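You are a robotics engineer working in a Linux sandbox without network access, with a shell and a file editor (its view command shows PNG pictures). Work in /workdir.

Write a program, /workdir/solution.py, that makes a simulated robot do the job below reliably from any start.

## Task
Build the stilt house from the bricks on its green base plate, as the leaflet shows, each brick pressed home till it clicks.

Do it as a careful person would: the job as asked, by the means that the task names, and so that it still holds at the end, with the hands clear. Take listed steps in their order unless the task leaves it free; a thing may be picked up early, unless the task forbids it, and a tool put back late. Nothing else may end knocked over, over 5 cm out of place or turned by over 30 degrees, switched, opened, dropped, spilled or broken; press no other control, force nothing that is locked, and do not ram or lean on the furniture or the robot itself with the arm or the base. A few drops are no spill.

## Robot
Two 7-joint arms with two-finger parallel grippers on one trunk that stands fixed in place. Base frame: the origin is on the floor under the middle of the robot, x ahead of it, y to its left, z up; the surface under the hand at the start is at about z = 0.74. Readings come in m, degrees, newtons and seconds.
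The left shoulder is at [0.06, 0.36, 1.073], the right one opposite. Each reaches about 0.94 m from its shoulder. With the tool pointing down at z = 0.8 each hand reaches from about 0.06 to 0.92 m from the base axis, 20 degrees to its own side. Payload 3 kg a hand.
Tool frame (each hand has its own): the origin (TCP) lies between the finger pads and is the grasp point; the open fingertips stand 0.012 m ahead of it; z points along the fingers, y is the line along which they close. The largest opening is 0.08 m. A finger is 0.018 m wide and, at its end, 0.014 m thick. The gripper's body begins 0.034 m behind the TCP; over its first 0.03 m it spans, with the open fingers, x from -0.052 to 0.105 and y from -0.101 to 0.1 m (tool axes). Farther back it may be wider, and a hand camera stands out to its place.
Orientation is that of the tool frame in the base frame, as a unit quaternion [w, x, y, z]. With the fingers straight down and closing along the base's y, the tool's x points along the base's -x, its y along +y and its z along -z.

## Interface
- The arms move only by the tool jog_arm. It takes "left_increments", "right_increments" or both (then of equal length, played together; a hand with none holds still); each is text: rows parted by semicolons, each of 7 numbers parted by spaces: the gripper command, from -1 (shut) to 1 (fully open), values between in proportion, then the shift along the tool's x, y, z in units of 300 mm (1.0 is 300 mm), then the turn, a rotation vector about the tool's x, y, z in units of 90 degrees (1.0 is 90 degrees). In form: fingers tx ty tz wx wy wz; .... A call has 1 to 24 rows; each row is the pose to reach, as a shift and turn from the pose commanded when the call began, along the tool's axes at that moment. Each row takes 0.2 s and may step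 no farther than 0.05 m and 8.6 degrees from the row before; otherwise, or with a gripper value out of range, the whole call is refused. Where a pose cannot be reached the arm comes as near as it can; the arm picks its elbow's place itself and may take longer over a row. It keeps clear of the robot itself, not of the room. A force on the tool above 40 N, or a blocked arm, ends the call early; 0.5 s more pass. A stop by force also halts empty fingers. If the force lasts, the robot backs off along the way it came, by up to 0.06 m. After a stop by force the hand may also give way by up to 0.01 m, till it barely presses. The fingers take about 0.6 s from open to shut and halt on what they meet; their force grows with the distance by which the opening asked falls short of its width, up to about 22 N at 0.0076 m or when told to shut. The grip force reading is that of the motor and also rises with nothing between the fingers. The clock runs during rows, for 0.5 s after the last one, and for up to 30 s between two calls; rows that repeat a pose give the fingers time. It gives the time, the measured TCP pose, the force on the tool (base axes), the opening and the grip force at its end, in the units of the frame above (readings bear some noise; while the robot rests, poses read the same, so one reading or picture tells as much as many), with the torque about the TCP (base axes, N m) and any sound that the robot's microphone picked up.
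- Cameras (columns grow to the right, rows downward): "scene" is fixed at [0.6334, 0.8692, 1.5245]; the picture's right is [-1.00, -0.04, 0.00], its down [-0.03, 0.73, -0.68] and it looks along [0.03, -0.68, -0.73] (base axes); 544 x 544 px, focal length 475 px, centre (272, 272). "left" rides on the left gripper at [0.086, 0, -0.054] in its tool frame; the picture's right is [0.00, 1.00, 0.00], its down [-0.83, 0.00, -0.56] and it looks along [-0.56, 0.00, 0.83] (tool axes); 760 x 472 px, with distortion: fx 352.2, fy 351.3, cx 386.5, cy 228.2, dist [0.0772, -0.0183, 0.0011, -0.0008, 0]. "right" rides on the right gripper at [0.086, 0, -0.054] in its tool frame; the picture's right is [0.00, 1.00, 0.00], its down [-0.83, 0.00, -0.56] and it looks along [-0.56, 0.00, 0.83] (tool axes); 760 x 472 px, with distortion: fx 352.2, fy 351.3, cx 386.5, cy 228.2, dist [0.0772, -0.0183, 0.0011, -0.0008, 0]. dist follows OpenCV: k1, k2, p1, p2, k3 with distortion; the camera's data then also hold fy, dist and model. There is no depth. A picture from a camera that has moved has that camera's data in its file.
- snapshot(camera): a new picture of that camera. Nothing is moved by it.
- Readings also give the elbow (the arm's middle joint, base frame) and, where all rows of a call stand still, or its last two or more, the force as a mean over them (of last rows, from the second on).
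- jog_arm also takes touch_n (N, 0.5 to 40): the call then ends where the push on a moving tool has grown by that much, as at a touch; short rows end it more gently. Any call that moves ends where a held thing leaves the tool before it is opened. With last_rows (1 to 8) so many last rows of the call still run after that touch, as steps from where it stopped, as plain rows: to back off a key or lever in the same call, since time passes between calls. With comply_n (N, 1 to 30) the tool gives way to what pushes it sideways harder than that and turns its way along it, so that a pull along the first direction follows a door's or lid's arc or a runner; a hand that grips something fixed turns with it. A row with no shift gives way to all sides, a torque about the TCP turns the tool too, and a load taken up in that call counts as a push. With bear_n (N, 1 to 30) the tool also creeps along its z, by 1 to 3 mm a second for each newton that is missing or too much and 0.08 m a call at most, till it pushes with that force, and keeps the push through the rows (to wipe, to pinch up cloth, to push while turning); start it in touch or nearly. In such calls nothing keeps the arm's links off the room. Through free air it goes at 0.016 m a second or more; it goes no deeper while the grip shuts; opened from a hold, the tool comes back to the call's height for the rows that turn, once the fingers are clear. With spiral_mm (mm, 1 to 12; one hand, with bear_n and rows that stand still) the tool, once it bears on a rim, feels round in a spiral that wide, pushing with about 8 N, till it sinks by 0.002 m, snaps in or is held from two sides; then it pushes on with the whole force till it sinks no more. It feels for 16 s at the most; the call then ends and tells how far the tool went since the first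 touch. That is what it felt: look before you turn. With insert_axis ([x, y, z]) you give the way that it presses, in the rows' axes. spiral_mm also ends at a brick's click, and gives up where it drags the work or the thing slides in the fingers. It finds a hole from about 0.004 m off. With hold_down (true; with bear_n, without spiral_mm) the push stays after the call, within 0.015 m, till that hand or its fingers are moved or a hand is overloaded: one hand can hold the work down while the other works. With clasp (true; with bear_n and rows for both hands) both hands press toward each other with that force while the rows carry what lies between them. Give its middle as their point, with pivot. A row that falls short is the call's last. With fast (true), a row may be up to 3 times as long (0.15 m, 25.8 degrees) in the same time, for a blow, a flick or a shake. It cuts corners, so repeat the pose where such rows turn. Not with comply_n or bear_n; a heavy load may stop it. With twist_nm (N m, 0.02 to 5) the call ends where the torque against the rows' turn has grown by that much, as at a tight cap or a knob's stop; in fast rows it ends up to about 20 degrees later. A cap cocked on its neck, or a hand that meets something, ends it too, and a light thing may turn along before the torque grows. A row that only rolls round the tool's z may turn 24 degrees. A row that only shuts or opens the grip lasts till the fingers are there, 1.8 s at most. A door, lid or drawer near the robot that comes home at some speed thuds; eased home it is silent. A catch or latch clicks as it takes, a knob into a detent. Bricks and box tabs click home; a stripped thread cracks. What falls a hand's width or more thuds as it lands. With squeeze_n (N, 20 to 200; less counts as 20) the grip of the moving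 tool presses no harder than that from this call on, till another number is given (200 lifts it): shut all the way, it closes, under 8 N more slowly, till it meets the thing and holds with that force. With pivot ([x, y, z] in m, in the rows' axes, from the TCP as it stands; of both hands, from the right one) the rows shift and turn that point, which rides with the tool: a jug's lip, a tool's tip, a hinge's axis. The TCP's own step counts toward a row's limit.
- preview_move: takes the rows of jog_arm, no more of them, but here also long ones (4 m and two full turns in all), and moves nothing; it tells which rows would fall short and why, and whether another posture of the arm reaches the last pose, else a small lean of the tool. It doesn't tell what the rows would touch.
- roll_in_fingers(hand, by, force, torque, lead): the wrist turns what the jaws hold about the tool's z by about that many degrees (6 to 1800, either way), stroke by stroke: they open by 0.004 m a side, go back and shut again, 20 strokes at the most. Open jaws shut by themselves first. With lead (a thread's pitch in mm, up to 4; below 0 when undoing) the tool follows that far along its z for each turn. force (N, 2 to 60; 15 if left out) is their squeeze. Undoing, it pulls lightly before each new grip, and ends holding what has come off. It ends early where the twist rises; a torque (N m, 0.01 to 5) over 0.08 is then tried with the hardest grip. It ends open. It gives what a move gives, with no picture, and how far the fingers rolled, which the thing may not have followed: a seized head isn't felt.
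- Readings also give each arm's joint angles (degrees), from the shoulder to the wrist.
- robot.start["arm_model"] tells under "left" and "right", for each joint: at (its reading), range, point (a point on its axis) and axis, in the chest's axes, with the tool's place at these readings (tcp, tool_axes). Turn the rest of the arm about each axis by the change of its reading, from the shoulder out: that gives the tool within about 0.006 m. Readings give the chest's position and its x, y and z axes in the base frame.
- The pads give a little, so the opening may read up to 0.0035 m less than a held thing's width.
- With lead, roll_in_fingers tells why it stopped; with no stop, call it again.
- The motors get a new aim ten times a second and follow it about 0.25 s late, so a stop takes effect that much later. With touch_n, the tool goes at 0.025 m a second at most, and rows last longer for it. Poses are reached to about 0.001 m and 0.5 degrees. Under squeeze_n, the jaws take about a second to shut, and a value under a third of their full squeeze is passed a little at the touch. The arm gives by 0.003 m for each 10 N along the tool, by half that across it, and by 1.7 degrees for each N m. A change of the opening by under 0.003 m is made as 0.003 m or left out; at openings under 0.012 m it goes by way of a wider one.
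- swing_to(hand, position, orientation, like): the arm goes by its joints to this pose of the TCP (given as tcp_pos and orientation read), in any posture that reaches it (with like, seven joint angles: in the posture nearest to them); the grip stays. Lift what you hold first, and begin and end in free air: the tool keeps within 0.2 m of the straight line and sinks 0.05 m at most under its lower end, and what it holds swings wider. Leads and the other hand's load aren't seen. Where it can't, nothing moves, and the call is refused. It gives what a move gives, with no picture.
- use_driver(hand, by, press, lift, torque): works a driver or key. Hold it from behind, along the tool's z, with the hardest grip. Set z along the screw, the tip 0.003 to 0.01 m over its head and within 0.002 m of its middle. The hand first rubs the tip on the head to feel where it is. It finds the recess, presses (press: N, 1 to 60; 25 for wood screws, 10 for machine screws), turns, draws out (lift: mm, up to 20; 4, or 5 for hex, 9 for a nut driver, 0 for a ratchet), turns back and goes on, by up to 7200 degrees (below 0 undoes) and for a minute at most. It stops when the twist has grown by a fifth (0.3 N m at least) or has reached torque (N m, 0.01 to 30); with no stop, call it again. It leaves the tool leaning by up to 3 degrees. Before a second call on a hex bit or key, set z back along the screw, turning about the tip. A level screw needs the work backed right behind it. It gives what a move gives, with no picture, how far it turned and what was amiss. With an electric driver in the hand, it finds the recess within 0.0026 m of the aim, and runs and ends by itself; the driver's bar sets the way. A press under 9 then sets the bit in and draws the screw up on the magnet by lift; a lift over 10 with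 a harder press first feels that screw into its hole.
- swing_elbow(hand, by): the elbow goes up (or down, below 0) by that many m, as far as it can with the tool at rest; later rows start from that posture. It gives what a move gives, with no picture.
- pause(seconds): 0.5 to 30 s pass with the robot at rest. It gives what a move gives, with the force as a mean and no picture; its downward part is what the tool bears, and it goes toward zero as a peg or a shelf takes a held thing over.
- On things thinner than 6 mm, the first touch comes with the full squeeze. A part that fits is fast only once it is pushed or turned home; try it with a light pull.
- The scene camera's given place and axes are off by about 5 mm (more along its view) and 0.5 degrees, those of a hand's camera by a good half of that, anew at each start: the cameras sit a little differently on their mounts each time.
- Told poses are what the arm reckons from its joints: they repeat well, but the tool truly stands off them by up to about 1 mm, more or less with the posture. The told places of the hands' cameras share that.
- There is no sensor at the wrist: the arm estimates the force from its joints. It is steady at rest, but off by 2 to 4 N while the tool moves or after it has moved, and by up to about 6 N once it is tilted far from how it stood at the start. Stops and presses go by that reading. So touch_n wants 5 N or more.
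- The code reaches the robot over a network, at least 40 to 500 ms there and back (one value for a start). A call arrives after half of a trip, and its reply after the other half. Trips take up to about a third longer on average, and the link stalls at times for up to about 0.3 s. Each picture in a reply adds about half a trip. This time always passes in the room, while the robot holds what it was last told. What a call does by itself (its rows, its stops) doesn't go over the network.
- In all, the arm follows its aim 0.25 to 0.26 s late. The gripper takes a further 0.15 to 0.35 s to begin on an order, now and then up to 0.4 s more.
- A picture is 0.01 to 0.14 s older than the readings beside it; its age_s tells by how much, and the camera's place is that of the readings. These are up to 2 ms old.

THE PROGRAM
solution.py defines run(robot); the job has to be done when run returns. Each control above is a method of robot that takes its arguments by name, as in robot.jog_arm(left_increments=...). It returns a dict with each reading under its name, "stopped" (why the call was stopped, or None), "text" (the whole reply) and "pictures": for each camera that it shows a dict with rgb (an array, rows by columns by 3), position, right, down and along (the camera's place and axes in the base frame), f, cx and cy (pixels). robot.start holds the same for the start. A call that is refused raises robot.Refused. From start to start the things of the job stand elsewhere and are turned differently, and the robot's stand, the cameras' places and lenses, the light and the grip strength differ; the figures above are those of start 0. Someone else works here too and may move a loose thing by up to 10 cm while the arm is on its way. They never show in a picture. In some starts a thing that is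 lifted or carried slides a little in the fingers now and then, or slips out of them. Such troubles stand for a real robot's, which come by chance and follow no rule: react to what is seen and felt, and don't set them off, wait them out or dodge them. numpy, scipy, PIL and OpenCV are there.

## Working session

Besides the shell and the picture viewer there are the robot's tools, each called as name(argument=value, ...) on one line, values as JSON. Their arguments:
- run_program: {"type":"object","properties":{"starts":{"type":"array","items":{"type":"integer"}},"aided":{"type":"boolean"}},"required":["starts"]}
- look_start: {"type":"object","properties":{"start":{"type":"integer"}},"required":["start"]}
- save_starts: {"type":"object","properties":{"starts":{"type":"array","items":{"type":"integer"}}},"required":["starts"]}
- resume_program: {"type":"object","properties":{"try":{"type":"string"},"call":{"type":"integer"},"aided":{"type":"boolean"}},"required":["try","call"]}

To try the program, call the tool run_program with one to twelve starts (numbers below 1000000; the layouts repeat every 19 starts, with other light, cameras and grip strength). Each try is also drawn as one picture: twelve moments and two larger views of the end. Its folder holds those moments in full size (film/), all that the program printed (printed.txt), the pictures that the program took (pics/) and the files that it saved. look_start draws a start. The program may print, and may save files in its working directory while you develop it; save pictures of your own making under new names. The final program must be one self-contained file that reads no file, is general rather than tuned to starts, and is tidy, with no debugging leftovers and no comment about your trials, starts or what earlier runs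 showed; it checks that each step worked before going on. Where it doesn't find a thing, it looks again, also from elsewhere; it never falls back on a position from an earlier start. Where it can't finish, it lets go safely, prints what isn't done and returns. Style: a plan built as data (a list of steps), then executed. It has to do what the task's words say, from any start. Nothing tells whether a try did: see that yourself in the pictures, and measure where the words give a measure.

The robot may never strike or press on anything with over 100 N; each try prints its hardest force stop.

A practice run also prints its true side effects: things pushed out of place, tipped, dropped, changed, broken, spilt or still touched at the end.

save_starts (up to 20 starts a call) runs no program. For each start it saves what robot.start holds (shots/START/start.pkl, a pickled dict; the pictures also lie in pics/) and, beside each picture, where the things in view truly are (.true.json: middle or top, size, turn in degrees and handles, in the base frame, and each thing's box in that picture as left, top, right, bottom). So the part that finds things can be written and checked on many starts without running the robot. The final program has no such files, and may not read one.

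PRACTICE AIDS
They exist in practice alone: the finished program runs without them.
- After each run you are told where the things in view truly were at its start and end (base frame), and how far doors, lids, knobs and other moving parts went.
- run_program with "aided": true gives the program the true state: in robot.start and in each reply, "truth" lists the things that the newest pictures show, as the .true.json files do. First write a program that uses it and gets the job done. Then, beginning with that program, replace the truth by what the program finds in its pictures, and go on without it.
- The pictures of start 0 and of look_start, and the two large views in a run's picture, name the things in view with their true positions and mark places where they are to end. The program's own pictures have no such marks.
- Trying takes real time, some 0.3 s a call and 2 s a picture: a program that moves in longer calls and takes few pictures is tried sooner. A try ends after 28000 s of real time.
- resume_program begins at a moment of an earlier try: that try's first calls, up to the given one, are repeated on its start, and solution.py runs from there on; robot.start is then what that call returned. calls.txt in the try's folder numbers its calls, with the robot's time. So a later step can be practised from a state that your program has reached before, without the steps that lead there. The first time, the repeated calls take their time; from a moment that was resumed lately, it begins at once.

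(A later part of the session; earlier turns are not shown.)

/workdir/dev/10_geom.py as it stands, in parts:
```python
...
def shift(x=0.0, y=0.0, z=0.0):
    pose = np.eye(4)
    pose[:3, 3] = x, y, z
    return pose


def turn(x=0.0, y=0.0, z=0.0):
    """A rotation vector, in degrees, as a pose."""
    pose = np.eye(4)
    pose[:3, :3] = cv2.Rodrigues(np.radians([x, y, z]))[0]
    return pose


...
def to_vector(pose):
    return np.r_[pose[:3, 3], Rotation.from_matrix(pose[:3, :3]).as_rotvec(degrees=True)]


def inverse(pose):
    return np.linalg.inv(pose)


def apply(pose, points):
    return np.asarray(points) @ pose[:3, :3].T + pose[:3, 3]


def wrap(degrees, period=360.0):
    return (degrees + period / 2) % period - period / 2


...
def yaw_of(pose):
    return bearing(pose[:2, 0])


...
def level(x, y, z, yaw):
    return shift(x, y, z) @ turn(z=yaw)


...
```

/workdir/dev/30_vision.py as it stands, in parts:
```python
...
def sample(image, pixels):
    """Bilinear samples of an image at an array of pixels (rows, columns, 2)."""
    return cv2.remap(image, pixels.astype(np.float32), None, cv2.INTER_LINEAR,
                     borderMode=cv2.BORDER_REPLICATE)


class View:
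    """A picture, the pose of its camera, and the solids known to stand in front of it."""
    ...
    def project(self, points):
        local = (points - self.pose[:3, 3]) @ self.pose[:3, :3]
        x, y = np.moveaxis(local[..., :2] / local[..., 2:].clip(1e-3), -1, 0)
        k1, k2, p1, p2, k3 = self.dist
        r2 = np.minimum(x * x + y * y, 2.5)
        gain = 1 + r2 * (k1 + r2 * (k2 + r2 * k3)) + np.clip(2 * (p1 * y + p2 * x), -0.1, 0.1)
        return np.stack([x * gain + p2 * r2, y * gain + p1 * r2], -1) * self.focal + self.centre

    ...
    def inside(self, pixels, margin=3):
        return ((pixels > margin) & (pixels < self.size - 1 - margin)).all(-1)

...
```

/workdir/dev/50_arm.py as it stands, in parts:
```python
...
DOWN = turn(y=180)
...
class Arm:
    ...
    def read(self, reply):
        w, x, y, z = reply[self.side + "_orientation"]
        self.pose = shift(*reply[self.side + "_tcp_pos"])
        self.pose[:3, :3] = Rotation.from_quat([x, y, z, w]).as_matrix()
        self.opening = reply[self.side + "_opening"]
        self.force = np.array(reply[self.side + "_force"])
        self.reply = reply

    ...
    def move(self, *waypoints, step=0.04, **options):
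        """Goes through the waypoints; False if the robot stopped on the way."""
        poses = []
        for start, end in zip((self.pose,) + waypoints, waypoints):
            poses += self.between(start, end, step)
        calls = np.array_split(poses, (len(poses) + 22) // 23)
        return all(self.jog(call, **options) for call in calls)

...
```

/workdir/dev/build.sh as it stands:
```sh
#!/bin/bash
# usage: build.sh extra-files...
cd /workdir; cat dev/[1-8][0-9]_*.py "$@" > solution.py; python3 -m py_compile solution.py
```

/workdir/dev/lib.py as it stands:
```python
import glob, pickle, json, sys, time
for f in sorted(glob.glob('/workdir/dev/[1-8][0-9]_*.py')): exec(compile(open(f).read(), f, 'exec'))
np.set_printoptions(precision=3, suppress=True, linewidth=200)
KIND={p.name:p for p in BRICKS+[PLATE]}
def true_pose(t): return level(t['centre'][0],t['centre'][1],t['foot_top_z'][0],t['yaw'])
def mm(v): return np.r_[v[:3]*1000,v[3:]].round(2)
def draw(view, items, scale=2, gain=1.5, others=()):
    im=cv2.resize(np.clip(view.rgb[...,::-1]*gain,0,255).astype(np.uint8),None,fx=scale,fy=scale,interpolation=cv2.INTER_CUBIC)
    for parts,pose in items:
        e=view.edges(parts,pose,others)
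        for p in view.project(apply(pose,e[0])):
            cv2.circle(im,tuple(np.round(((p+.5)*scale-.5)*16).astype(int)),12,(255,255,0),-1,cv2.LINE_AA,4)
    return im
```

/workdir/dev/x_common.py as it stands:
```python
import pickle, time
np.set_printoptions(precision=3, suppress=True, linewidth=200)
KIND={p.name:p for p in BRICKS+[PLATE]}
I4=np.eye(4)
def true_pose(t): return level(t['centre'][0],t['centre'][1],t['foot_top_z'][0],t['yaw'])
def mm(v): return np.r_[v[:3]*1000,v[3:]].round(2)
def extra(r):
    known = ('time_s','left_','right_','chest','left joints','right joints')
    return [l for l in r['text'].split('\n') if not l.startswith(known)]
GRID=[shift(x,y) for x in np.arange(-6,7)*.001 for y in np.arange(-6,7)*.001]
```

```bash
cd /workdir && cat runs/006*/printed.txt | grep -v hover | tr -s ' ' | sed 's/dP \[[^]]*\]//' | cut -c1-220 | head -n -16
```

```text
brown round brick [ 0.8 1.48 -0.21 0.02 -0.02 0.45] 0.8867924528301887
grip 0.0307 [-0.58 0.7 0.39 0.23 -0.37 -0.09]
off 2.5 0 4 [-0.26 0.01 4.98 -0.01 0.13 0.04] [0.24 0.11 3.78 0. 0.01 0.16] []
 down inhand [ 0.22 0.11 0.61 0.72 -0.54 -0.27] 0.93  0.99 REL [ 2.42 -0.25 4.24 0.03 -0.1 0.02] F [-0.4 0.1 6.3]
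off 0 2 1 [-0.08 0.24 5.64 -0.2 -0.26 0.03] [ 0.62 0.14 4.24 -0.09 -0.13 0.03] []
 down inhand [ 0.11 -0.3 0.71 0.68 -0.43 -0.29] 0.92  0.99 REL [ 0.29 2.44 4.33 0.07 -0.11 -0.04] F [0. 0.4 7.7]
off -1.5 0 5 [-0.18 -0.7 5.57 -0.01 0.06 -0.28] [ 0.62 -0.7 3.27 -0.01 0.06 -0.15] []
 down inhand [ 0.37 0.06 0.8 0.63 -0.5 -0.36] 0.93  1.0 REL [ 0.12 0.43 3.14 -0.11 -0.19 -0.64] F [-0.6 1. 7.6]
off 0 -1.5 5 [-0.18 0. 6.05 -0.27 0.13 -0.11] [ 0.92 -0.5 4.85 -0.26 0.02 -0.11] []
 down inhand [ 0.28 -0.85 -2.13 -1.48 -0.24 2.19] 0.89  1.0 REL [ 0.07 -0.25 3.53 0.4 -0.34 -0.12] F [-0.6 -0.1 8.2]
off 1 0 1 [-0.28 0.06 5.89 0.23 -0.05 0.25] [ 0.12 -0.04 1.99 0.23 -0.05 0.25] []
 down inhand [ 0.32 -0.14 -2.44 -1.45 -0.15 2.25] 0.92  1.0 REL [ 0.08 0.48 3.51 0.9 1.19 -0.03] F [1. 0.7 4.5]
off 0 1 4 [ 0.15 -0.22 5.41 -0.02 0.23 -0.03] [ 0.65 -0.12 3.11 -0.01 0.12 -0.03] []
 down inhand [ 0.27 -0.03 -2.32 -1.61 -0.49 2.11] 0.93  1.0 REL [ 0.76 -1.6 4.14 0.53 -0.15 0.39] F [ 0.6 -0.4 3.7]
off -0.7 0 0 [ 0.05 -0.06 6.04 0.05 0.05 0.25] [0.45 0.14 3.24 0.05 0.05 0.14] []
 down inhand [ 0.42 -0.07 -2.37 -1.51 -0.3 2.05] 0.91  1.0 REL [ 0.15 0.5 3.16 0.07 0.1 -0.32] F [-0.6 0.4 7.6]
off 0 0 0 [-0.04 -0.01 5.35 0.09 0.06 -0.51] [-0.14 -0.21 1.95 -0.03 0.05 -0.39] []
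 down inhand [ 0.09 -0.15 -2.43 -1.52 -0.16 2.22] 0.88  0.99 REL [0.08 0.33 3.86 0.89 0.61 0.25] F [-0.3 0.3 3. ]
 press [-0.14 -0.11 1.25 -0.03 0.05 -0.51] [-1.1 0.5 5.4] [0.14, -0.02, -0.09] []
 press [ 0.16 -0.11 1.05 -0.03 0.05 -0.51] [-1.6 0.7 7.7] [0.08, 0.01, -0.11] []
 press [ 0.06 -0.11 0.95 -0.02 -0.06 -0.51] [-0.7 1. 9. ] [0.06, -0.01, -0.11] []
 press [ 0.36 -0.11 0.65 -0.02 -0.06 -0.51] [-2.4 1.3 12.3] [0.08, 0.01, -0.11] []
 press [ 0.36 -0.21 -0.95 -0.02 -0.06 -0.51] [-1.4 2.2 11.4] [0.01, 0.12, -0.19] []
 press [ 0.26 -0.31 -1.95 -0.02 -0.06 -0.51] [-2.3 2. 12.5] [0.06, 0.04, -0.2] ['heard: click']
 press [ 0.26 -0.31 -1.95 -0.02 -0.06 -0.51] [-3.2 2.3 14.2] [0.03, 0.05, -0.21] []
 press [ 0.56 -0.41 -1.95 -0.02 -0.06 -0.51] [-4.6 2.5 17.7] [-0.01, 0.1, -0.22] []
 press [ 1.06 -0.41 -1.95 -0.13 -0.19 -0.51] [-5.4 3.4 19.8] [-0.09, 0.02, -0.2] []
 pressed inhand [ 0.07 -0.37 -2.65 -2.02 -0.25 2.18] 0.88  1.0 REL [0.07 0.45 0.13 0.61 0.28 0.11] F [-5.3 3.3 19.7]
 relax [ 0.76 -0.51 -1.95 -0.13 -0.19 -0.4 ] [1.3 2.2 8.1]
[{'name': 'brown round brick', 'centre': [0.78, 0.235, 0.769], 'size': [0.032, 0.032, 0.023], 'yaw': -81.0, 'tilt': 0, 'foot_top_z': [0.757, 0.781]}]
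brown round brick [ 0.68 0.62 -0.05 0.04 -0.02 -0.07] 0.89937106918239
grip 0.0307 [0.05 0.27 0.45 0.06 0.33 0.12]
off 0 0 1 [-0.03 0.1 6.15 0.31 0.01 -0.17] [ 0.67 0. 3.25 0.31 0.01 -0.17] []
 down inhand [-0.12 0.32 0.88 0.6 0.13 -0.14] 0.94  0.86 REL [ 0.07 0.58 3.12 0.24 0.28 -0.23] F [-0.8 0.4 7. ]
 bear [ 2.27 -0.5 -0.05 0.23 -0.46 -0.05] [-5.9 4.3 25.5] ['heard: click']
 pressed inhand [ 0.14 0.25 1.09 0.4 0.11 -0.13] 0.87  0.83 REL [ 0.04 0.45 0.03 0.47 0. -0.12] F [-3.7 3.4 24.1]
 relax [ 2.17 -0.5 -0.15 -0. -0.47 -0.16] [ 1.8 1. 10. ]
[{'name': 'brown round brick', 'centre': [0.791, 0.173, 0.769], 'size': [0.032, 0.032, 0.023], 'yaw': -81.0, 'tilt': 0, 'foot_top_z': [0.757, 0.781]}, {'name': 'brown round brick', 'centre': [0.781, 0.236, 0.769], 'size'
white two-by-six brick [-0. -0.1 0.47 0.01 -0.02 0.27] 1.0
grip 0.031 [ 0.05 -0.23 0.67 0.24 -0.28 -0.22]
off 2 0 1 [ 0.26 -0.02 5.71 -0.16 -0.01 -0.3 ] [ 0.66 -0.12 4.61 0.08 -0.07 -0.3 ] []
 down inhand [ 0.3 0.28 0.5 0.06 -0.05 -0.08] 0.93  0.96 REL [ 2.13 0.55 4.3 0.03 0.19 -0.12] F [0.6 0.5 6.8]
off 0 2 5 [-0.47 0.65 5.61 -0.14 0.06 0.44] [0.23 0.35 4.41 0.02 0.07 0.44] []
 down inhand [-0.21 0.06 0.65 -0.07 0.21 -0.1 ] 0.94  0.92 REL [-0.53 2.43 4.32 -0.21 0.1 0.51] F [-0.7 0. 8.6]
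off -1.5 0 5 [ 0.17 0. 4.56 0.23 -0.27 0.02] [ 0.47 -0.2 4.06 0.2 0.21 -0.47] []
 down inhand [ 0.15 0.09 0.63 -0.02 0.18 -0.14] 0.95  0.91 REL [-1.23 0.29 4.31 0.01 0.02 -0.39] F [1.3 1.3 5.1]
off 0 -1.5 5 [-0.48 -0.56 4.72 -0.03 -0.21 0.1 ] [ 0.32 -0.86 4.22 0.07 -0.45 0.1 ] []
 down inhand [-0.34 0.07 0.73 0.01 0.35 -0.1 ] 0.94  0.9 REL [ 0.35 -0.65 4.23 0.5 0.17 0.19] F [ 1.7 -0.9 5.5]
off 1 0 0 [ 0.14 0.05 5.65 0.13 0.14 -0.24] [ 0.24 -0.15 4.25 0.07 -0.11 -0.17] []
 down inhand [-0.42 0.09 0.94 0.03 0.58 -0.04] 0.93  0.93 REL [ 1.32 0.43 4.28 0.07 0.23 -0.18] F [-1. -0.4 9.2]
off 0 1 0 [-0.19 0.13 5.27 0.23 0.19 -0.19] [ 0.41 0.13 4.17 0.15 0.11 -0.19] []
 down inhand [-0.07 -0.06 0.76 -0.02 0.89 -0.07] 0.97  0.92 REL [ 0.19 1.48 4.33 -0.21 0.15 -0.19] F [0.5 0.8 7.5]
off 0 0 3 [-0.11 -0.04 5.31 0.45 -0.24 0.34] [ 0.39 -0.24 3.41 0.29 -0.25 0.34] []
 down inhand [-0.42 -0.38 0.84 -0.06 0.96 -0.03] 0.96  0.93 REL [-0.11 -0.02 3.53 0.32 0.22 -0.06] F [-0.3 0.6 6.5]
 press [ 0.89 -0.34 3.31 0.29 -0.25 0.34] [-1.5 0.8 7.5] [0.04, 0.21, 0.07] []
 press [ 0.79 -0.24 3.21 0.28 -0.09 0.33] [-0.5 1.3 8.8] [-0.04, 0.32, -0.02] []
 press [ 0.89 -0.34 3.11 0.19 -0.02 0.33] [-2.1 1.5 12.2] [0.05, 0.33, 0.04] []
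 press [ 1.09 -0.44 3.11 0.2 -0.18 0.33] [-2.5 1.7 13.8] [0.02, 0.35, 0.01] []
 press [ 1.79 -0.64 3.01 0.2 -0.18 0.33] [-3.7 2.1 17.1] [-0.05, 0.29, -0.04] []
 press [ 1.79 -0.64 2.91 0.2 -0.18 0.33] [-3.2 2.5 18.4] [-0.06, 0.26, -0.09] []
 press [ 1.79 -0.74 2.81 0.2 -0.18 0.33] [-4.1 2.6 20.3] [0.02, 0.3, -0.05] []
 press [ 2.09 -0.64 0.11 0.2 -0.18 0.33] [-2. 1.6 18.7] [0.01, 0.02, -0.1] ['heard: click']
 press [ 2.29 -0.74 0.01 0.2 -0.18 0.42] [-4.2 2.6 22.9] [-0.15, 0.36, -0.34] []
 pressed inhand [-0.25 -0.29 0.96 -0.15 0.94 -0.05] 0.98  0.94 REL [-0.11 0. 0.17 0.14 0.15 -0.08] F [-4.4 2.4 23.6]
 relax [ 2.49 -0.74 -0.09 0.2 -0.18 0.33] [ 0.7 -0.1 11.6]
[{'name': 'brown round brick', 'centre': [0.794, 0.172, 0.769], 'size': [0.032, 0.032, 0.023], 'yaw': -81.0, 'tilt': 0, 'foot_top_z': [0.757, 0.781]}, {'name': 'brown round brick', 'centre': [0.784, 0.235, 0.769], 'size'
white two-by-six brick [ 0.09 0.69 0.39 -0. -0.03 0.42] 0.9828178694158075
grip 0.031 [-0.22 0.03 -0.61 0.32 -0.06 -0.09]
off 0 0 0 [-0.21 -0.04 5.82 -0.12 0.18 -0.27] [ 0.49 -0.94 4.42 0.14 -0.04 -0.27] []
 down inhand [-0.11 0. -0.61 0.37 0.15 -0.05] 0.94  0.94 REL [ 0.84 0.06 4.29 0.15 0.26 -0.32] F [-0.3 -0.2 9.5]
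 spiral [ 0.09 0.26 3.32 -0.03 0.11 0.47] [-2.3 -1. 9.9] ['the left tool went since the first touch: [-0.0006, 0.0012, -0.001]'] 299.0
 pressed inhand [-0.22 0.06 -0.37 0.51 0.22 -0. ] 0.96  0.93 REL [-0.11 -0.08 3.28 0.12 0.03 -0.05] F [-1.2 -0.8 9.3]
 relax [ 0.29 0.66 3.32 -0.19 0.09 0.06] [-0.5 -0.9 4.7]
[{'name': 'brown round brick', 'centre': [0.794, 0.172, 0.769], 'size': [0.032, 0.032, 0.023], 'yaw': -81.0, 'tilt': 0, 'foot_top_z': [0.757, 0.781]}, {'name': 'brown round brick', 'centre': [0.784, 0.235, 0.769], 'size'
```

```bash
cd /workdir && cat > tmp/t4.py <<'E'
exec(open('/workdir/dev/lib.py').read())
import collections
D=collections.defaultdict(list);ims=[]
for i in range(20):
    s=pickle.load(open(f'shots/{i}/start.pkl','rb'));T=json.load(open(f'shots/{i}/pics/000_scene.true.json'))['things']
    P=true_pose(T[0])
    for c in ('left','right'):
        v=View(s['pictures'][c])
        if c=='left' and i in (2,4,8,11,12,13): ims.append(cv2.resize(v.rgb[...,::-1],None,fx=.7,fy=.7))
        g=np.array([(x,y,0) for x in np.arange(-.12,.13,.01) for y in (-.1,-.12,-.14)]+[(x,y,0) for x in (-.11,.11) for y in np.arange(-.1,.1,.01)])
        px=v.project(apply(P,g));px=px[v.inside(px)&(px[:,1]<320)].astype(int)
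        if len(px)<5: continue
        mat=np.median(v.smooth[px[:,1],px[:,0]],0);D['mat'].append(mat[None])
        for t in T:
            k=KIND[t['name']];px=v.project(apply(true_pose(t),k.corners))
            if not(v.inside(px).all() and px[:,1].max()<325): continue
            m=np.zeros(v.rgb.shape[:2],np.uint8);cv2.fillConvexPoly(m,cv2.convexHull(px.astype(np.int32)),1);m=cv2.erode(m,np.ones((13,13),np.uint8))
            col=v.smooth[m>0][::3];D[k.colour].append(col);D[k.colour+'_n'].append(col/mat*np.array([108,126,146]))
for k in sorted(D):
    a=np.concatenate(D[k]).astype(np.float32);h=cv2.cvtColor(a[None],cv2.COLOR_RGB2HSV)[0];h[:,0]=wrap(h[:,0]-90)+90
    q=[2,10,50,90,98]
    print(k.ljust(9),'H',np.percentile(h[:,0],q).round(0),'S',np.percentile(h[:,1],q).round(2),'V',np.percentile(h[:,2],q).round(0),'B/R',np.percentile(a[:,2]/(a[:,0]+1),q).round(2))
cv2.imwrite('tmp/m.png',np.vstack([np.hstack(ims[:3]),np.hstack(ims[3:])]))
E
time python3 tmp/t4.py
```

```text
brown     H [ 9. 15. 21. 24. 25.] S [0.26 0.36 0.53 0.67 0.73] V [33. 41. 56. 74. 92.] B/R [0.27 0.33 0.46 0.62 0.72]
brown_n   H [ 6. 13. 20. 23. 24.] S [0.25 0.34 0.51 0.63 0.7 ] V [31. 37. 48. 59. 70.] B/R [0.29 0.36 0.48 0.64 0.73]
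green     H [127. 131. 135. 139. 140.] S [0.55 0.6  0.67 0.75 0.81] V [ 51.  63.  75.  89. 100.] B/R [1.13 1.25 1.47 1.73 1.98]
green_n   H [134. 136. 137. 139. 140.] S [0.57 0.61 0.67 0.75 0.81] V [43. 55. 68. 75. 80.] B/R [1.32 1.38 1.52 1.77 2.03]
mat       H [199. 203. 208. 212. 213.] S [0.09 0.12 0.21 0.3  0.32] V [132. 143. 158. 201. 210.] B/R [1.09 1.13 1.26 1.41 1.47]
orange    H [18. 20. 22. 23. 24.] S [0.7  0.79 0.88 0.94 0.96] V [103. 120. 153. 194. 230.] B/R [0.03 0.06 0.12 0.21 0.3 ]
orange_n  H [17. 20. 22. 24. 25.] S [0.69 0.78 0.87 0.93 0.96] V [ 90. 106. 132. 149. 162.] B/R [0.04 0.07 0.13 0.21 0.31]
red       H [-4. -1.  1.  2.  3.] S [0.62 0.73 0.81 0.86 0.89] V [ 82. 100. 131. 168. 202.] B/R [0.11 0.14 0.19 0.28 0.41]
red_n     H [-5. -1.  1.  2.  2.] S [0.62 0.72 0.8  0.84 0.88] V [ 74.  88. 116. 141. 163.] B/R [0.12 0.16 0.2  0.29 0.42]
white     H [-46.  15.  32. 207. 244.] S [0.01 0.02 0.08 0.14 0.21] V [101. 122. 155. 189. 239.] B/R [0.79 0.85 0.92 1.02 1.07]
white_n   H [-78. -24.  10. 222. 258.] S [0.01 0.02 0.03 0.05 0.08] V [ 94. 114. 142. 162. 173.] B/R [0.92 0.94 0.96 1.01 1.04]
yellow    H [34. 36. 38. 40. 41.] S [0.76 0.83 0.92 0.98 0.99] V [ 90. 110. 140. 172. 197.] B/R [0.01 0.02 0.08 0.17 0.24]
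yellow_n  H [35. 37. 38. 40. 41.] S [0.75 0.82 0.92 0.97 0.99] V [ 77.  94. 119. 137. 146.] B/R [0.01 0.03 0.08 0.18 0.25]
real	0m1.013s
user	0m0.941s
sys	0m0.140s
```

View /workdir/tmp/m.png

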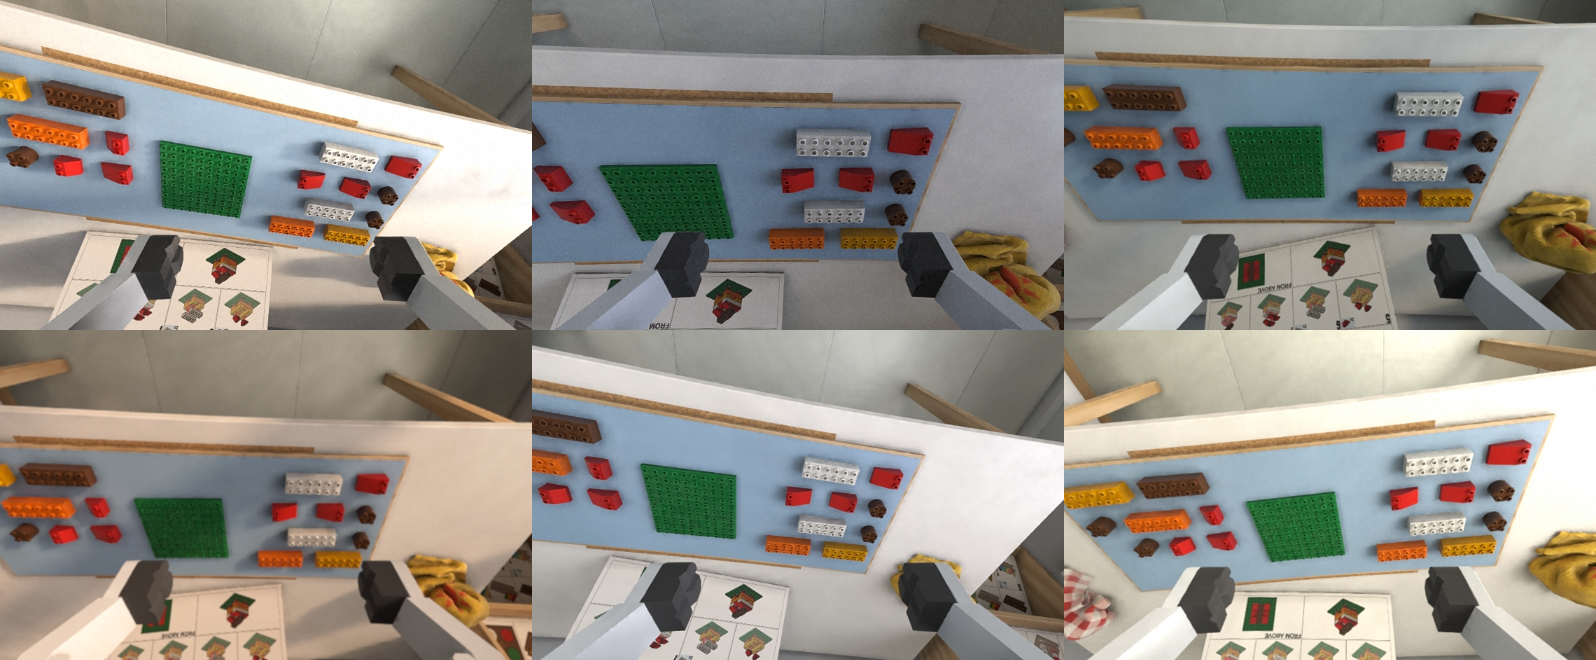

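```bash
cd /workdir && cat > tmp/t5.py <<'E'
exec(open('/workdir/dev/lib.py').read())
ims=[]
for i in range(19):
    s=pickle.load(open(f'shots/{i}/start.pkl','rb'));T=json.load(open(f'shots/{i}/pics/000_scene.true.json'))['things']
    P=true_pose(T[0]);v=View(s['pictures']['scene'])
    u,w=np.meshgrid(np.arange(-.6,.6,.003),np.arange(.35,-.22,-.003))
    im=sample(v.rgb,v.project(apply(P,np.stack([u,w,0*u-.008],-1))))[...,::-1].copy()
    for y in (.15,.2): im[int((.35-y)/.003),::3]=(0,0,255)
    for x in (-.45,.45): im[::3,int((x+.6)/.003)]=(0,0,255)
    cv2.putText(im,str(i),(2,15),0,.6,(0,255,255),2);ims.append(im)
ims.append(ims[0]*0)
cv2.imwrite('tmp/m.png',np.vstack([np.hstack(ims[i:i+4]) for i in range(0,20,4)]))
E
python3 tmp/t5.py
cat > dev/x_exp2.py <<'E'
def run(robot):
    T=robot.start['truth']; L=Arm(robot,'left'); R=Arm(robot,'right'); t0=time.time()
    P=true_pose(T[0]); z0=P[2,3]
    out={}
    L.move(level(.55,.15,1.05,90)@DOWN)
    cam=level(.55,-.17,1.09,90)@turn(y=-56)@DOWN
    R.move(cam@shift(-.086,0,.054)); print(R.pose[:3,3],R.reply['right_joint angles'],extra(R.reply))
    out['hand']=(robot.snapshot(camera='right')['pictures']['right'],L.pose)
    R.move(level(.48,-.44,1.0,0)@DOWN)
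    def drag(A,idx,local,d,pitch):
        B=true_pose(robot.snapshot(camera='left')['truth'][idx]); p=apply(B,local)
        A.asked_opening=0
        G=level(*p,yaw_of(P)+90)@turn(y=-pitch)@DOWN@shift(-.009,0,-.012)
        A.move(shift(z=.05)@G); A.move(shift(z=.006)@G); print('over',mm(to_vector(inverse(G)@A.pose)),A.reply[A.side+'_joint angles'],A.force,extra(A.reply))
        A.move(shift(z=-.006)@G,touch_n=6); print('touch',(A.pose[:3,3]-G[:3,3])*1000,A.force,A.reply['stopped'])
        if A.reply['stopped']: A.move(shift(z=-.003)@A.pose); print('press',(A.pose[:3,3]-G[:3,3])*1000,A.force)
        for k in range(2):
            A.move(shift(*P[:3,:3]@[0,-d/2,0])@A.pose,step=.008); print('drag',(A.pose[:3,3]-G[:3,3])*1000,A.force,extra(A.reply))
        A.move(shift(z=.08)@A.pose); print(B[:3,3],yaw_of(B),robot.snapshot(camera='left')['truth'][idx])
    drag(L,7,[0,0,.0234],.025,35)
    drag(L,5,[0,0,.0234],.025,30)
    L.move(level(.48,.44,1.0,0)@DOWN)
    drag(R,0,[0,-.064,.0106],.07,20)
    pickle.dump(out,open('out.pkl','wb')); print(t0,time.time())
E
dev/build.sh dev/x_common.py dev/x_exp2.py
```

```text
(no output)
```

View /workdir/tmp/m.png

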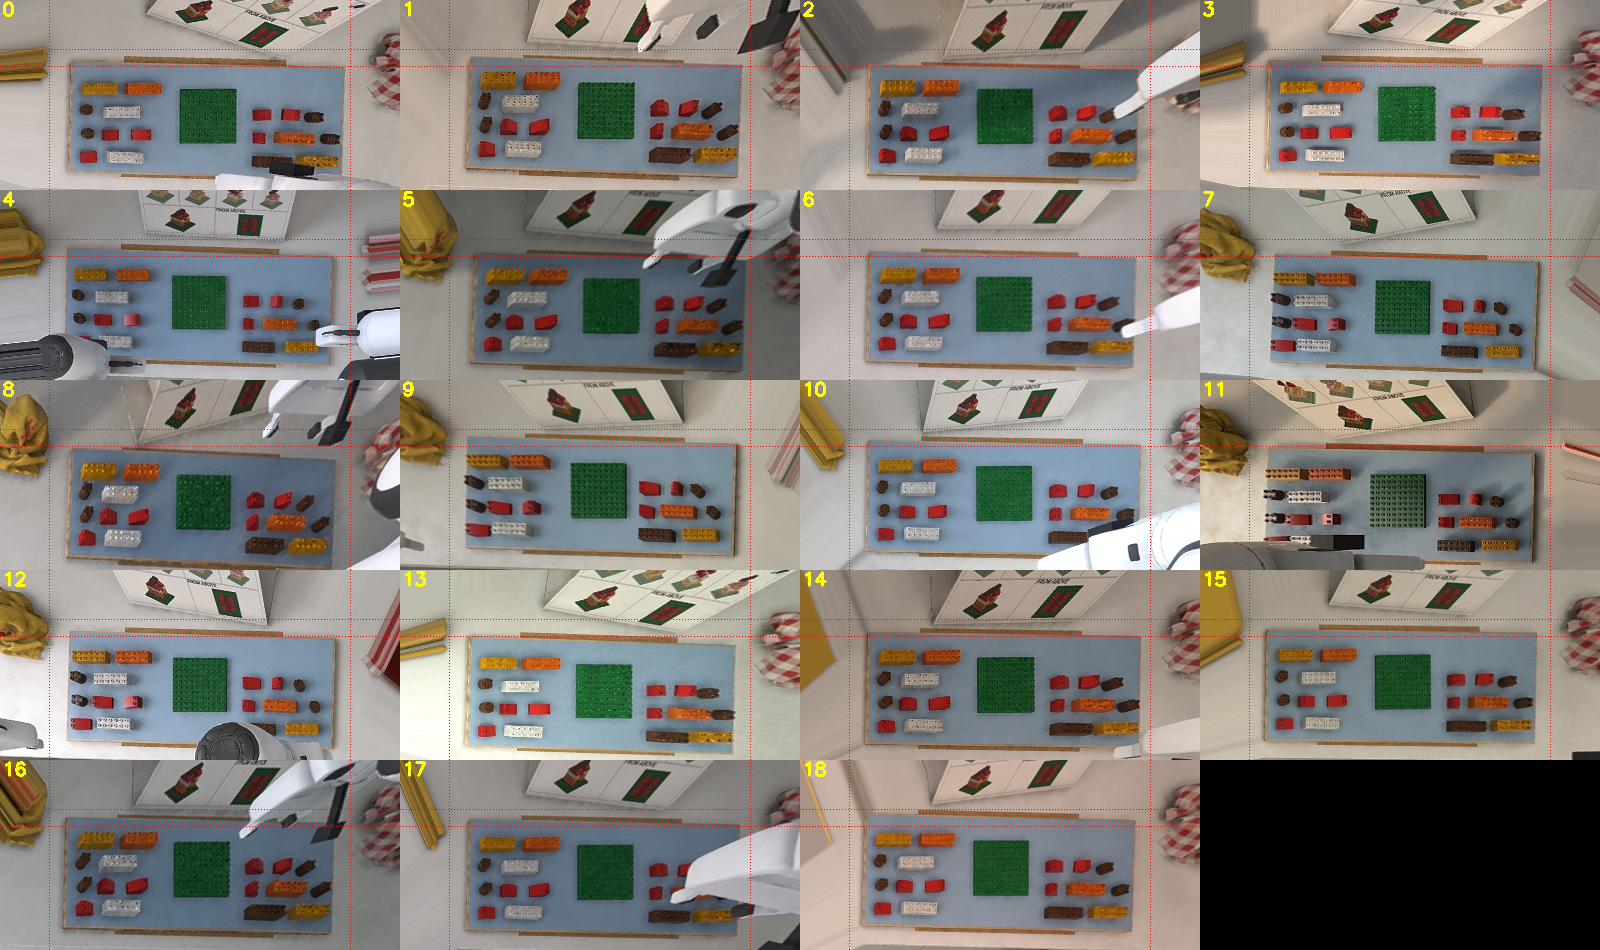

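run_program(starts=[2,12], aided=true)

```text
start 2: the program ran to its end; ended at 46 s after 31 calls; force stops 0; side effects: none; picture: runs/007_start2/film.png
truly, at the start (base frame, m): green base plate middle [0.778, -0.035, 0.757], turned -102.0 degrees; brown round brick middle [0.642, -0.357, 0.763], turned 75.0 degrees; brown round brick middle [0.869, 0.311, 0.763], turned -105.0 degrees; brown round brick middle [0.801, 0.321, 0.763], turned -103.0 degrees; brown round brick middle [0.713, -0.325, 0.763], turned -101.0 degrees; orange two-by-six brick middle [0.894, 0.138, 0.763], turned 79.0 degrees; orange two-by-six brick middle [0.665, -0.259, 0.763], turned -104.0 degrees; yellow two-by-six brick middle [0.92, 0.261, 0.763], turned -102.0 degrees; yellow two-by-six brick middle [0.586, -0.309, 0.763], turned 78.0 degrees; red two-by-two sloped brick middle [0.734, -0.262, 0.763], turned 73.0 degrees; red two-by-two sloped brick middle [0.685, -0.167, 0.763], turned -103.0 degrees; white two-by-six brick middle [0.841, 0.212, 0.763], turned -101.0 degrees; white two-by-six brick middle [0.711, 0.229, 0.763], turned -104.0 degrees; red two-by-three sloped brick middle [0.782, 0.254, 0.763], turned -101.0 degrees; red two-by-three sloped brick middle [0.765, 0.17, 0.763], turned 80.0 degrees; red two-by-three sloped brick middle [0.732, 0.329, 0.763], turned -100.0 degrees
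truly, at the end (base frame, m): green base plate middle [0.856, -0.006, 0.757], turned -102.0 degrees; brown round brick middle [0.869, 0.311, 0.763], turned -105.0 degrees; brown round brick middle [0.801, 0.321, 0.763], turned -103.0 degrees; brown round brick middle [0.713, -0.325, 0.763], turned -101.0 degrees; orange two-by-six brick middle [0.871, 0.144, 0.763], turned 78.0 degrees; orange two-by-six brick middle [0.665, -0.259, 0.763], turned -104.0 degrees; yellow two-by-six brick middle [0.897, 0.266, 0.763], turned -102.0 degrees; red two-by-two sloped brick middle [0.734, -0.262, 0.763], turned 73.0 degrees; red two-by-two sloped brick middle [0.685, -0.167, 0.763], turned -103.0 degrees; white two-by-six brick middle [0.841, 0.212, 0.763], turned -101.0 degrees; white two-by-six brick middle [0.711, 0.229, 0.763], turned -104.0 degrees; red two-by-three sloped brick middle [0.782, 0.254, 0.763], turned -101.0 degrees; red two-by-three sloped brick middle [0.765, 0.17, 0.763], turned 80.0 degrees; red two-by-three sloped brick middle [0.732, 0.329, 0.763], turned -100.0 degrees; red two-by-three sloped brick middle [0.749, -0.189, 0.763], turned -100.0 degrees; brown two-by-six brick middle [0.611, -0.182, 0.763], turned 76.0 degrees
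[ 0.549 -0.077  1.131] [39.9, -5.7, -21.7, 126.1, 64.3, 58.5, -108.4] []
over [-3.59 -0.72 -5.18 -0.37 -0.07 -0.21] [-5.2, 73.8, 18.4, 56.3, -27.3, 17.8, 6.7] [-1.9  0.2 -0.1] []
touch [-0.079  0.702 -2.392] [ 0.2  1.1 -0.4] stopped in row 1 (left hand): the force on the tool changed by as much as was asked; the commanded pose now lies on the row's line, as far along as the tool got
press [ 0.421  0.702 -2.592] [-0.6  1.3  2.9]
drag [-11.879   2.702  -2.992] [ 2.5 -1.   3.3] []
drag [-23.579   5.802  -2.892] [1.4 0.6 5.1] []
[0.92  0.261 0.751] -102.0 {'name': 'yellow two-by-six brick', 'centre': [0.897, 0.266, 0.763], 'size': [0.096, 0.032, 0.023], 'yaw': -102.0, 'tilt': 0, 'foot_top_z': [0.751, 0.775]}
over [-2.95 -0.16 -5.35  0.09  0.15 -0.14] [7.1, 73.6, 13.6, 52.6, -25.1, 26.0, 15.5] [0.7 0.2 0.8] []
touch [ 0.745 -0.127 -1.592] [0.8 0.5 1.8] stopped in row 1 (left hand): the force on the tool changed by as much as was asked; the commanded pose now lies on the row's line, as far along as the tool got
press [ 0.445 -0.327 -2.192] [-0.3  0.6  4.7]
drag [-11.655   2.273  -2.592] [ 1.4 -0.6  4. ] []
drag [-24.355   5.173  -2.692] [ 1.1 -0.1  3. ] []
[0.894 0.138 0.751] 79.0 {'name': 'orange two-by-six brick', 'centre': [0.871, 0.144, 0.763], 'size': [0.096, 0.032, 0.023], 'yaw': 78.0, 'tilt': 0, 'foot_top_z': [0.751, 0.775]}
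over [-1.25  1.31 -5.02  0.07 -0.03 -0.13] [27.6, 51.6, 0.3, 88.5, -28.9, 27.3, 63.9] [1.7 0.5 2.4] []
touch [ 0.144  0.499 -4.954] [0.8 1.  2.3] None
drag [-34.256   7.499  -5.554] [1.  0.7 1.7] []
drag [-68.356  14.299  -5.054] [2.6 0.2 1.4] []
[ 0.778 -0.035  0.751] -102.0 {'name': 'green base plate', 'centre': [0.856, -0.006, 0.757], 'size': [0.16, 0.16, 0.011], 'yaw': -102.0, 'tilt': 0, 'foot_top_z': [0.751, 0.762]}
1799017788.2128956 1799017830.1366618

start 12: the program ran to its end; ended at 53 s after 32 calls; force stops 0; side effects: none; picture: runs/007_start12/film.png
truly, at the start (base frame, m): green base plate middle [0.77, -0.014, 0.766], turned -98.0 degrees; brown round brick middle [0.654, -0.344, 0.772], turned 78.0 degrees; brown round brick middle [0.84, 0.337, 0.772], turned -102.0 degrees; brown round brick middle [0.772, 0.342, 0.772], turned -100.0 degrees; brown round brick middle [0.722, -0.308, 0.772], turned -98.0 degrees; orange two-by-six brick middle [0.875, 0.166, 0.772], turned 82.0 degrees; orange two-by-six brick middle [0.67, -0.244, 0.772], turned -101.0 degrees; yellow two-by-six brick middle [0.894, 0.29, 0.772], turned -98.0 degrees; yellow two-by-six brick middle [0.594, -0.299, 0.772], turned 82.0 degrees; red two-by-two sloped brick middle [0.739, -0.244, 0.772], turned 77.0 degrees; red two-by-two sloped brick middle [0.685, -0.152, 0.772], turned -100.0 degrees; white two-by-six brick middle [0.818, 0.236, 0.772], turned -98.0 degrees; white two-by-six brick middle [0.688, 0.246, 0.772], turned -100.0 degrees; red two-by-three sloped brick middle [0.757, 0.275, 0.772], turned -98.0 degrees; red two-by-three sloped brick middle [0.745, 0.19, 0.772], turned 83.0 degrees; red two-by-three sloped brick middle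 [0.702, 0.347, 0.772], turned -96.0 degrees
truly, at the end (base frame, m): green base plate middle [0.702, 0.004, 0.766], turned -91.0 degrees; brown round brick middle [0.654, -0.344, 0.772], turned 78.0 degrees; brown round brick middle [0.84, 0.337, 0.772], turned -102.0 degrees; brown round brick middle [0.772, 0.342, 0.772], turned -100.0 degrees; brown round brick middle [0.722, -0.308, 0.772], turned -98.0 degrees; orange two-by-six brick middle [0.851, 0.17, 0.772], turned 82.0 degrees; orange two-by-six brick middle [0.67, -0.244, 0.772], turned -101.0 degrees; yellow two-by-six brick middle [0.87, 0.293, 0.772], turned -98.0 degrees; yellow two-by-six brick middle [0.594, -0.299, 0.772], turned 82.0 degrees; red two-by-two sloped brick middle [0.739, -0.244, 0.772], turned 77.0 degrees; red two-by-two sloped brick middle [0.685, -0.152, 0.772], turned -100.0 degrees; white two-by-six brick middle [0.818, 0.236, 0.772], turned -98.0 degrees; white two-by-six brick middle [0.688, 0.246, 0.772], turned -100.0 degrees; red two-by-three sloped brick middle [0.757, 0.275, 0.772], turned -98.0 degrees; red two-by-three sloped brick middle [0.745, 0.19, 0.772], turned 83.0 degrees; red two-by-three sloped brick middle [0.702, 0.347, 0.772], turned -96.0 degrees
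[ 0.55  -0.077  1.131] [59.6, -6.9, -40.5, 126.2, 62.3, 56.6, -107.2] []
over [-3.83 -0.51 -5.14 -0.02 -0.13 -0.05] [-9.2, 65.6, 17.2, 70.2, -35.2, 12.6, 17.5] [-0.7 -2.1 -0.8] []
touch [-1.285 -0.332 -3.392] [ 0.2 -0.2  0.9] stopped in row 1 (left hand): the force on the tool changed by as much as was asked; the commanded pose now lies on the row's line, as far along as the tool got
press [ 0.515 -0.332 -3.292] [-0.6 -1.1  5.4]
drag [-12.185   1.468  -3.592] [ 1.1 -2.1  3.7] []
drag [-24.185   3.368  -3.692] [ 0.7 -2.4  5.1] []
[0.894 0.29  0.761] -98.0 {'name': 'yellow two-by-six brick', 'centre': [0.87, 0.293, 0.772], 'size': [0.096, 0.032, 0.023], 'yaw': -98.0, 'tilt': 0, 'foot_top_z': [0.761, 0.784]}
over [-3.66  0.19 -5.75  0.14 -0.22  0.16] [2.7, 65.6, 14.6, 66.4, -34.1, 21.3, 26.0] [-0.6 -1.8  0.8] []
touch [-0.377 -0.85  -2.992] [-2.1 -2.5  1. ] stopped in row 1 (left hand): the force on the tool changed by as much as was asked; the commanded pose now lies on the row's line, as far along as the tool got
press [ 0.123 -0.95  -2.992] [-2.8 -2.   3.8]
drag [-12.177   1.35   -3.192] [ 0.1 -1.4  3.7] []
drag [-24.977   3.45   -3.192] [ 2.6 -2.1  3.8] []
[0.875 0.166 0.761] 82.0 {'name': 'orange two-by-six brick', 'centre': [0.851, 0.17, 0.772], 'size': [0.096, 0.032, 0.023], 'yaw': 82.0, 'tilt': 0, 'foot_top_z': [0.761, 0.784]}
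over [-3.86 -0.56 -5.45  0.05 -0.22 -0.2 ] [33.1, 50.2, -4.7, 90.1, -21.1, 25.3, 56.4] [-0.4  0.2  2.7] []
touch [ 0.667 -0.001 -0.554] [-1.2  1.3  2.7] stopped in row 1 (right hand): the force on the tool changed by as much as was asked; the commanded pose now lies on the row's line, as far along as the tool got
press [ 0.867 -0.001 -0.654] [-0.9  1.8  7.1]
drag [-33.733   4.999  -0.954] [3.7 0.9 7.1] []
drag [-68.933  10.099  -0.754] [0.8 1.1 5.5] []
[ 0.77  -0.014  0.761] -98.0 {'name': 'green base plate', 'centre': [0.702, 0.004, 0.766], 'size': [0.16, 0.16, 0.011], 'yaw': -91.0, 'tilt': 0, 'foot_top_z': [0.761, 0.771]}
1799017788.120328 1799017849.764733
```

```bash
cd /workdir; ls runs; head -5 runs/007*/printed.txt | cut -c1-250
```

```text
002_start0
003_start0
004_start0
005_start0
006_start0
007_start12
007_start2
==> runs/007_start12/printed.txt <==
[ 0.55  -0.077  1.131] [59.6, -6.9, -40.5, 126.2, 62.3, 56.6, -107.2] []
over [-3.83 -0.51 -5.14 -0.02 -0.13 -0.05] [-9.2, 65.6, 17.2, 70.2, -35.2, 12.6, 17.5] [-0.7 -2.1 -0.8] []
touch [-1.285 -0.332 -3.392] [ 0.2 -0.2  0.9] stopped in row 1 (left hand): the force on the tool changed by as much as was asked; the commanded pose now lies on the row's line, as far along as the tool got
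press [ 0.515 -0.332 -3.292] [-0.6 -1.1  5.4]
drag [-12.185   1.468  -3.592] [ 1.1 -2.1  3.7] []

==> runs/007_start2/printed.txt <==
[ 0.549 -0.077  1.131] [39.9, -5.7, -21.7, 126.1, 64.3, 58.5, -108.4] []
over [-3.59 -0.72 -5.18 -0.37 -0.07 -0.21] [-5.2, 73.8, 18.4, 56.3, -27.3, 17.8, 6.7] [-1.9  0.2 -0.1] []
touch [-0.079  0.702 -2.392] [ 0.2  1.1 -0.4] stopped in row 1 (left hand): the force on the tool changed by as much as was asked; the commanded pose now lies on the row's line, as far along as the tool got
press [ 0.421  0.702 -2.592] [-0.6  1.3  2.9]
drag [-11.879   2.702  -2.992] [ 2.5 -1.   3.3] []
```

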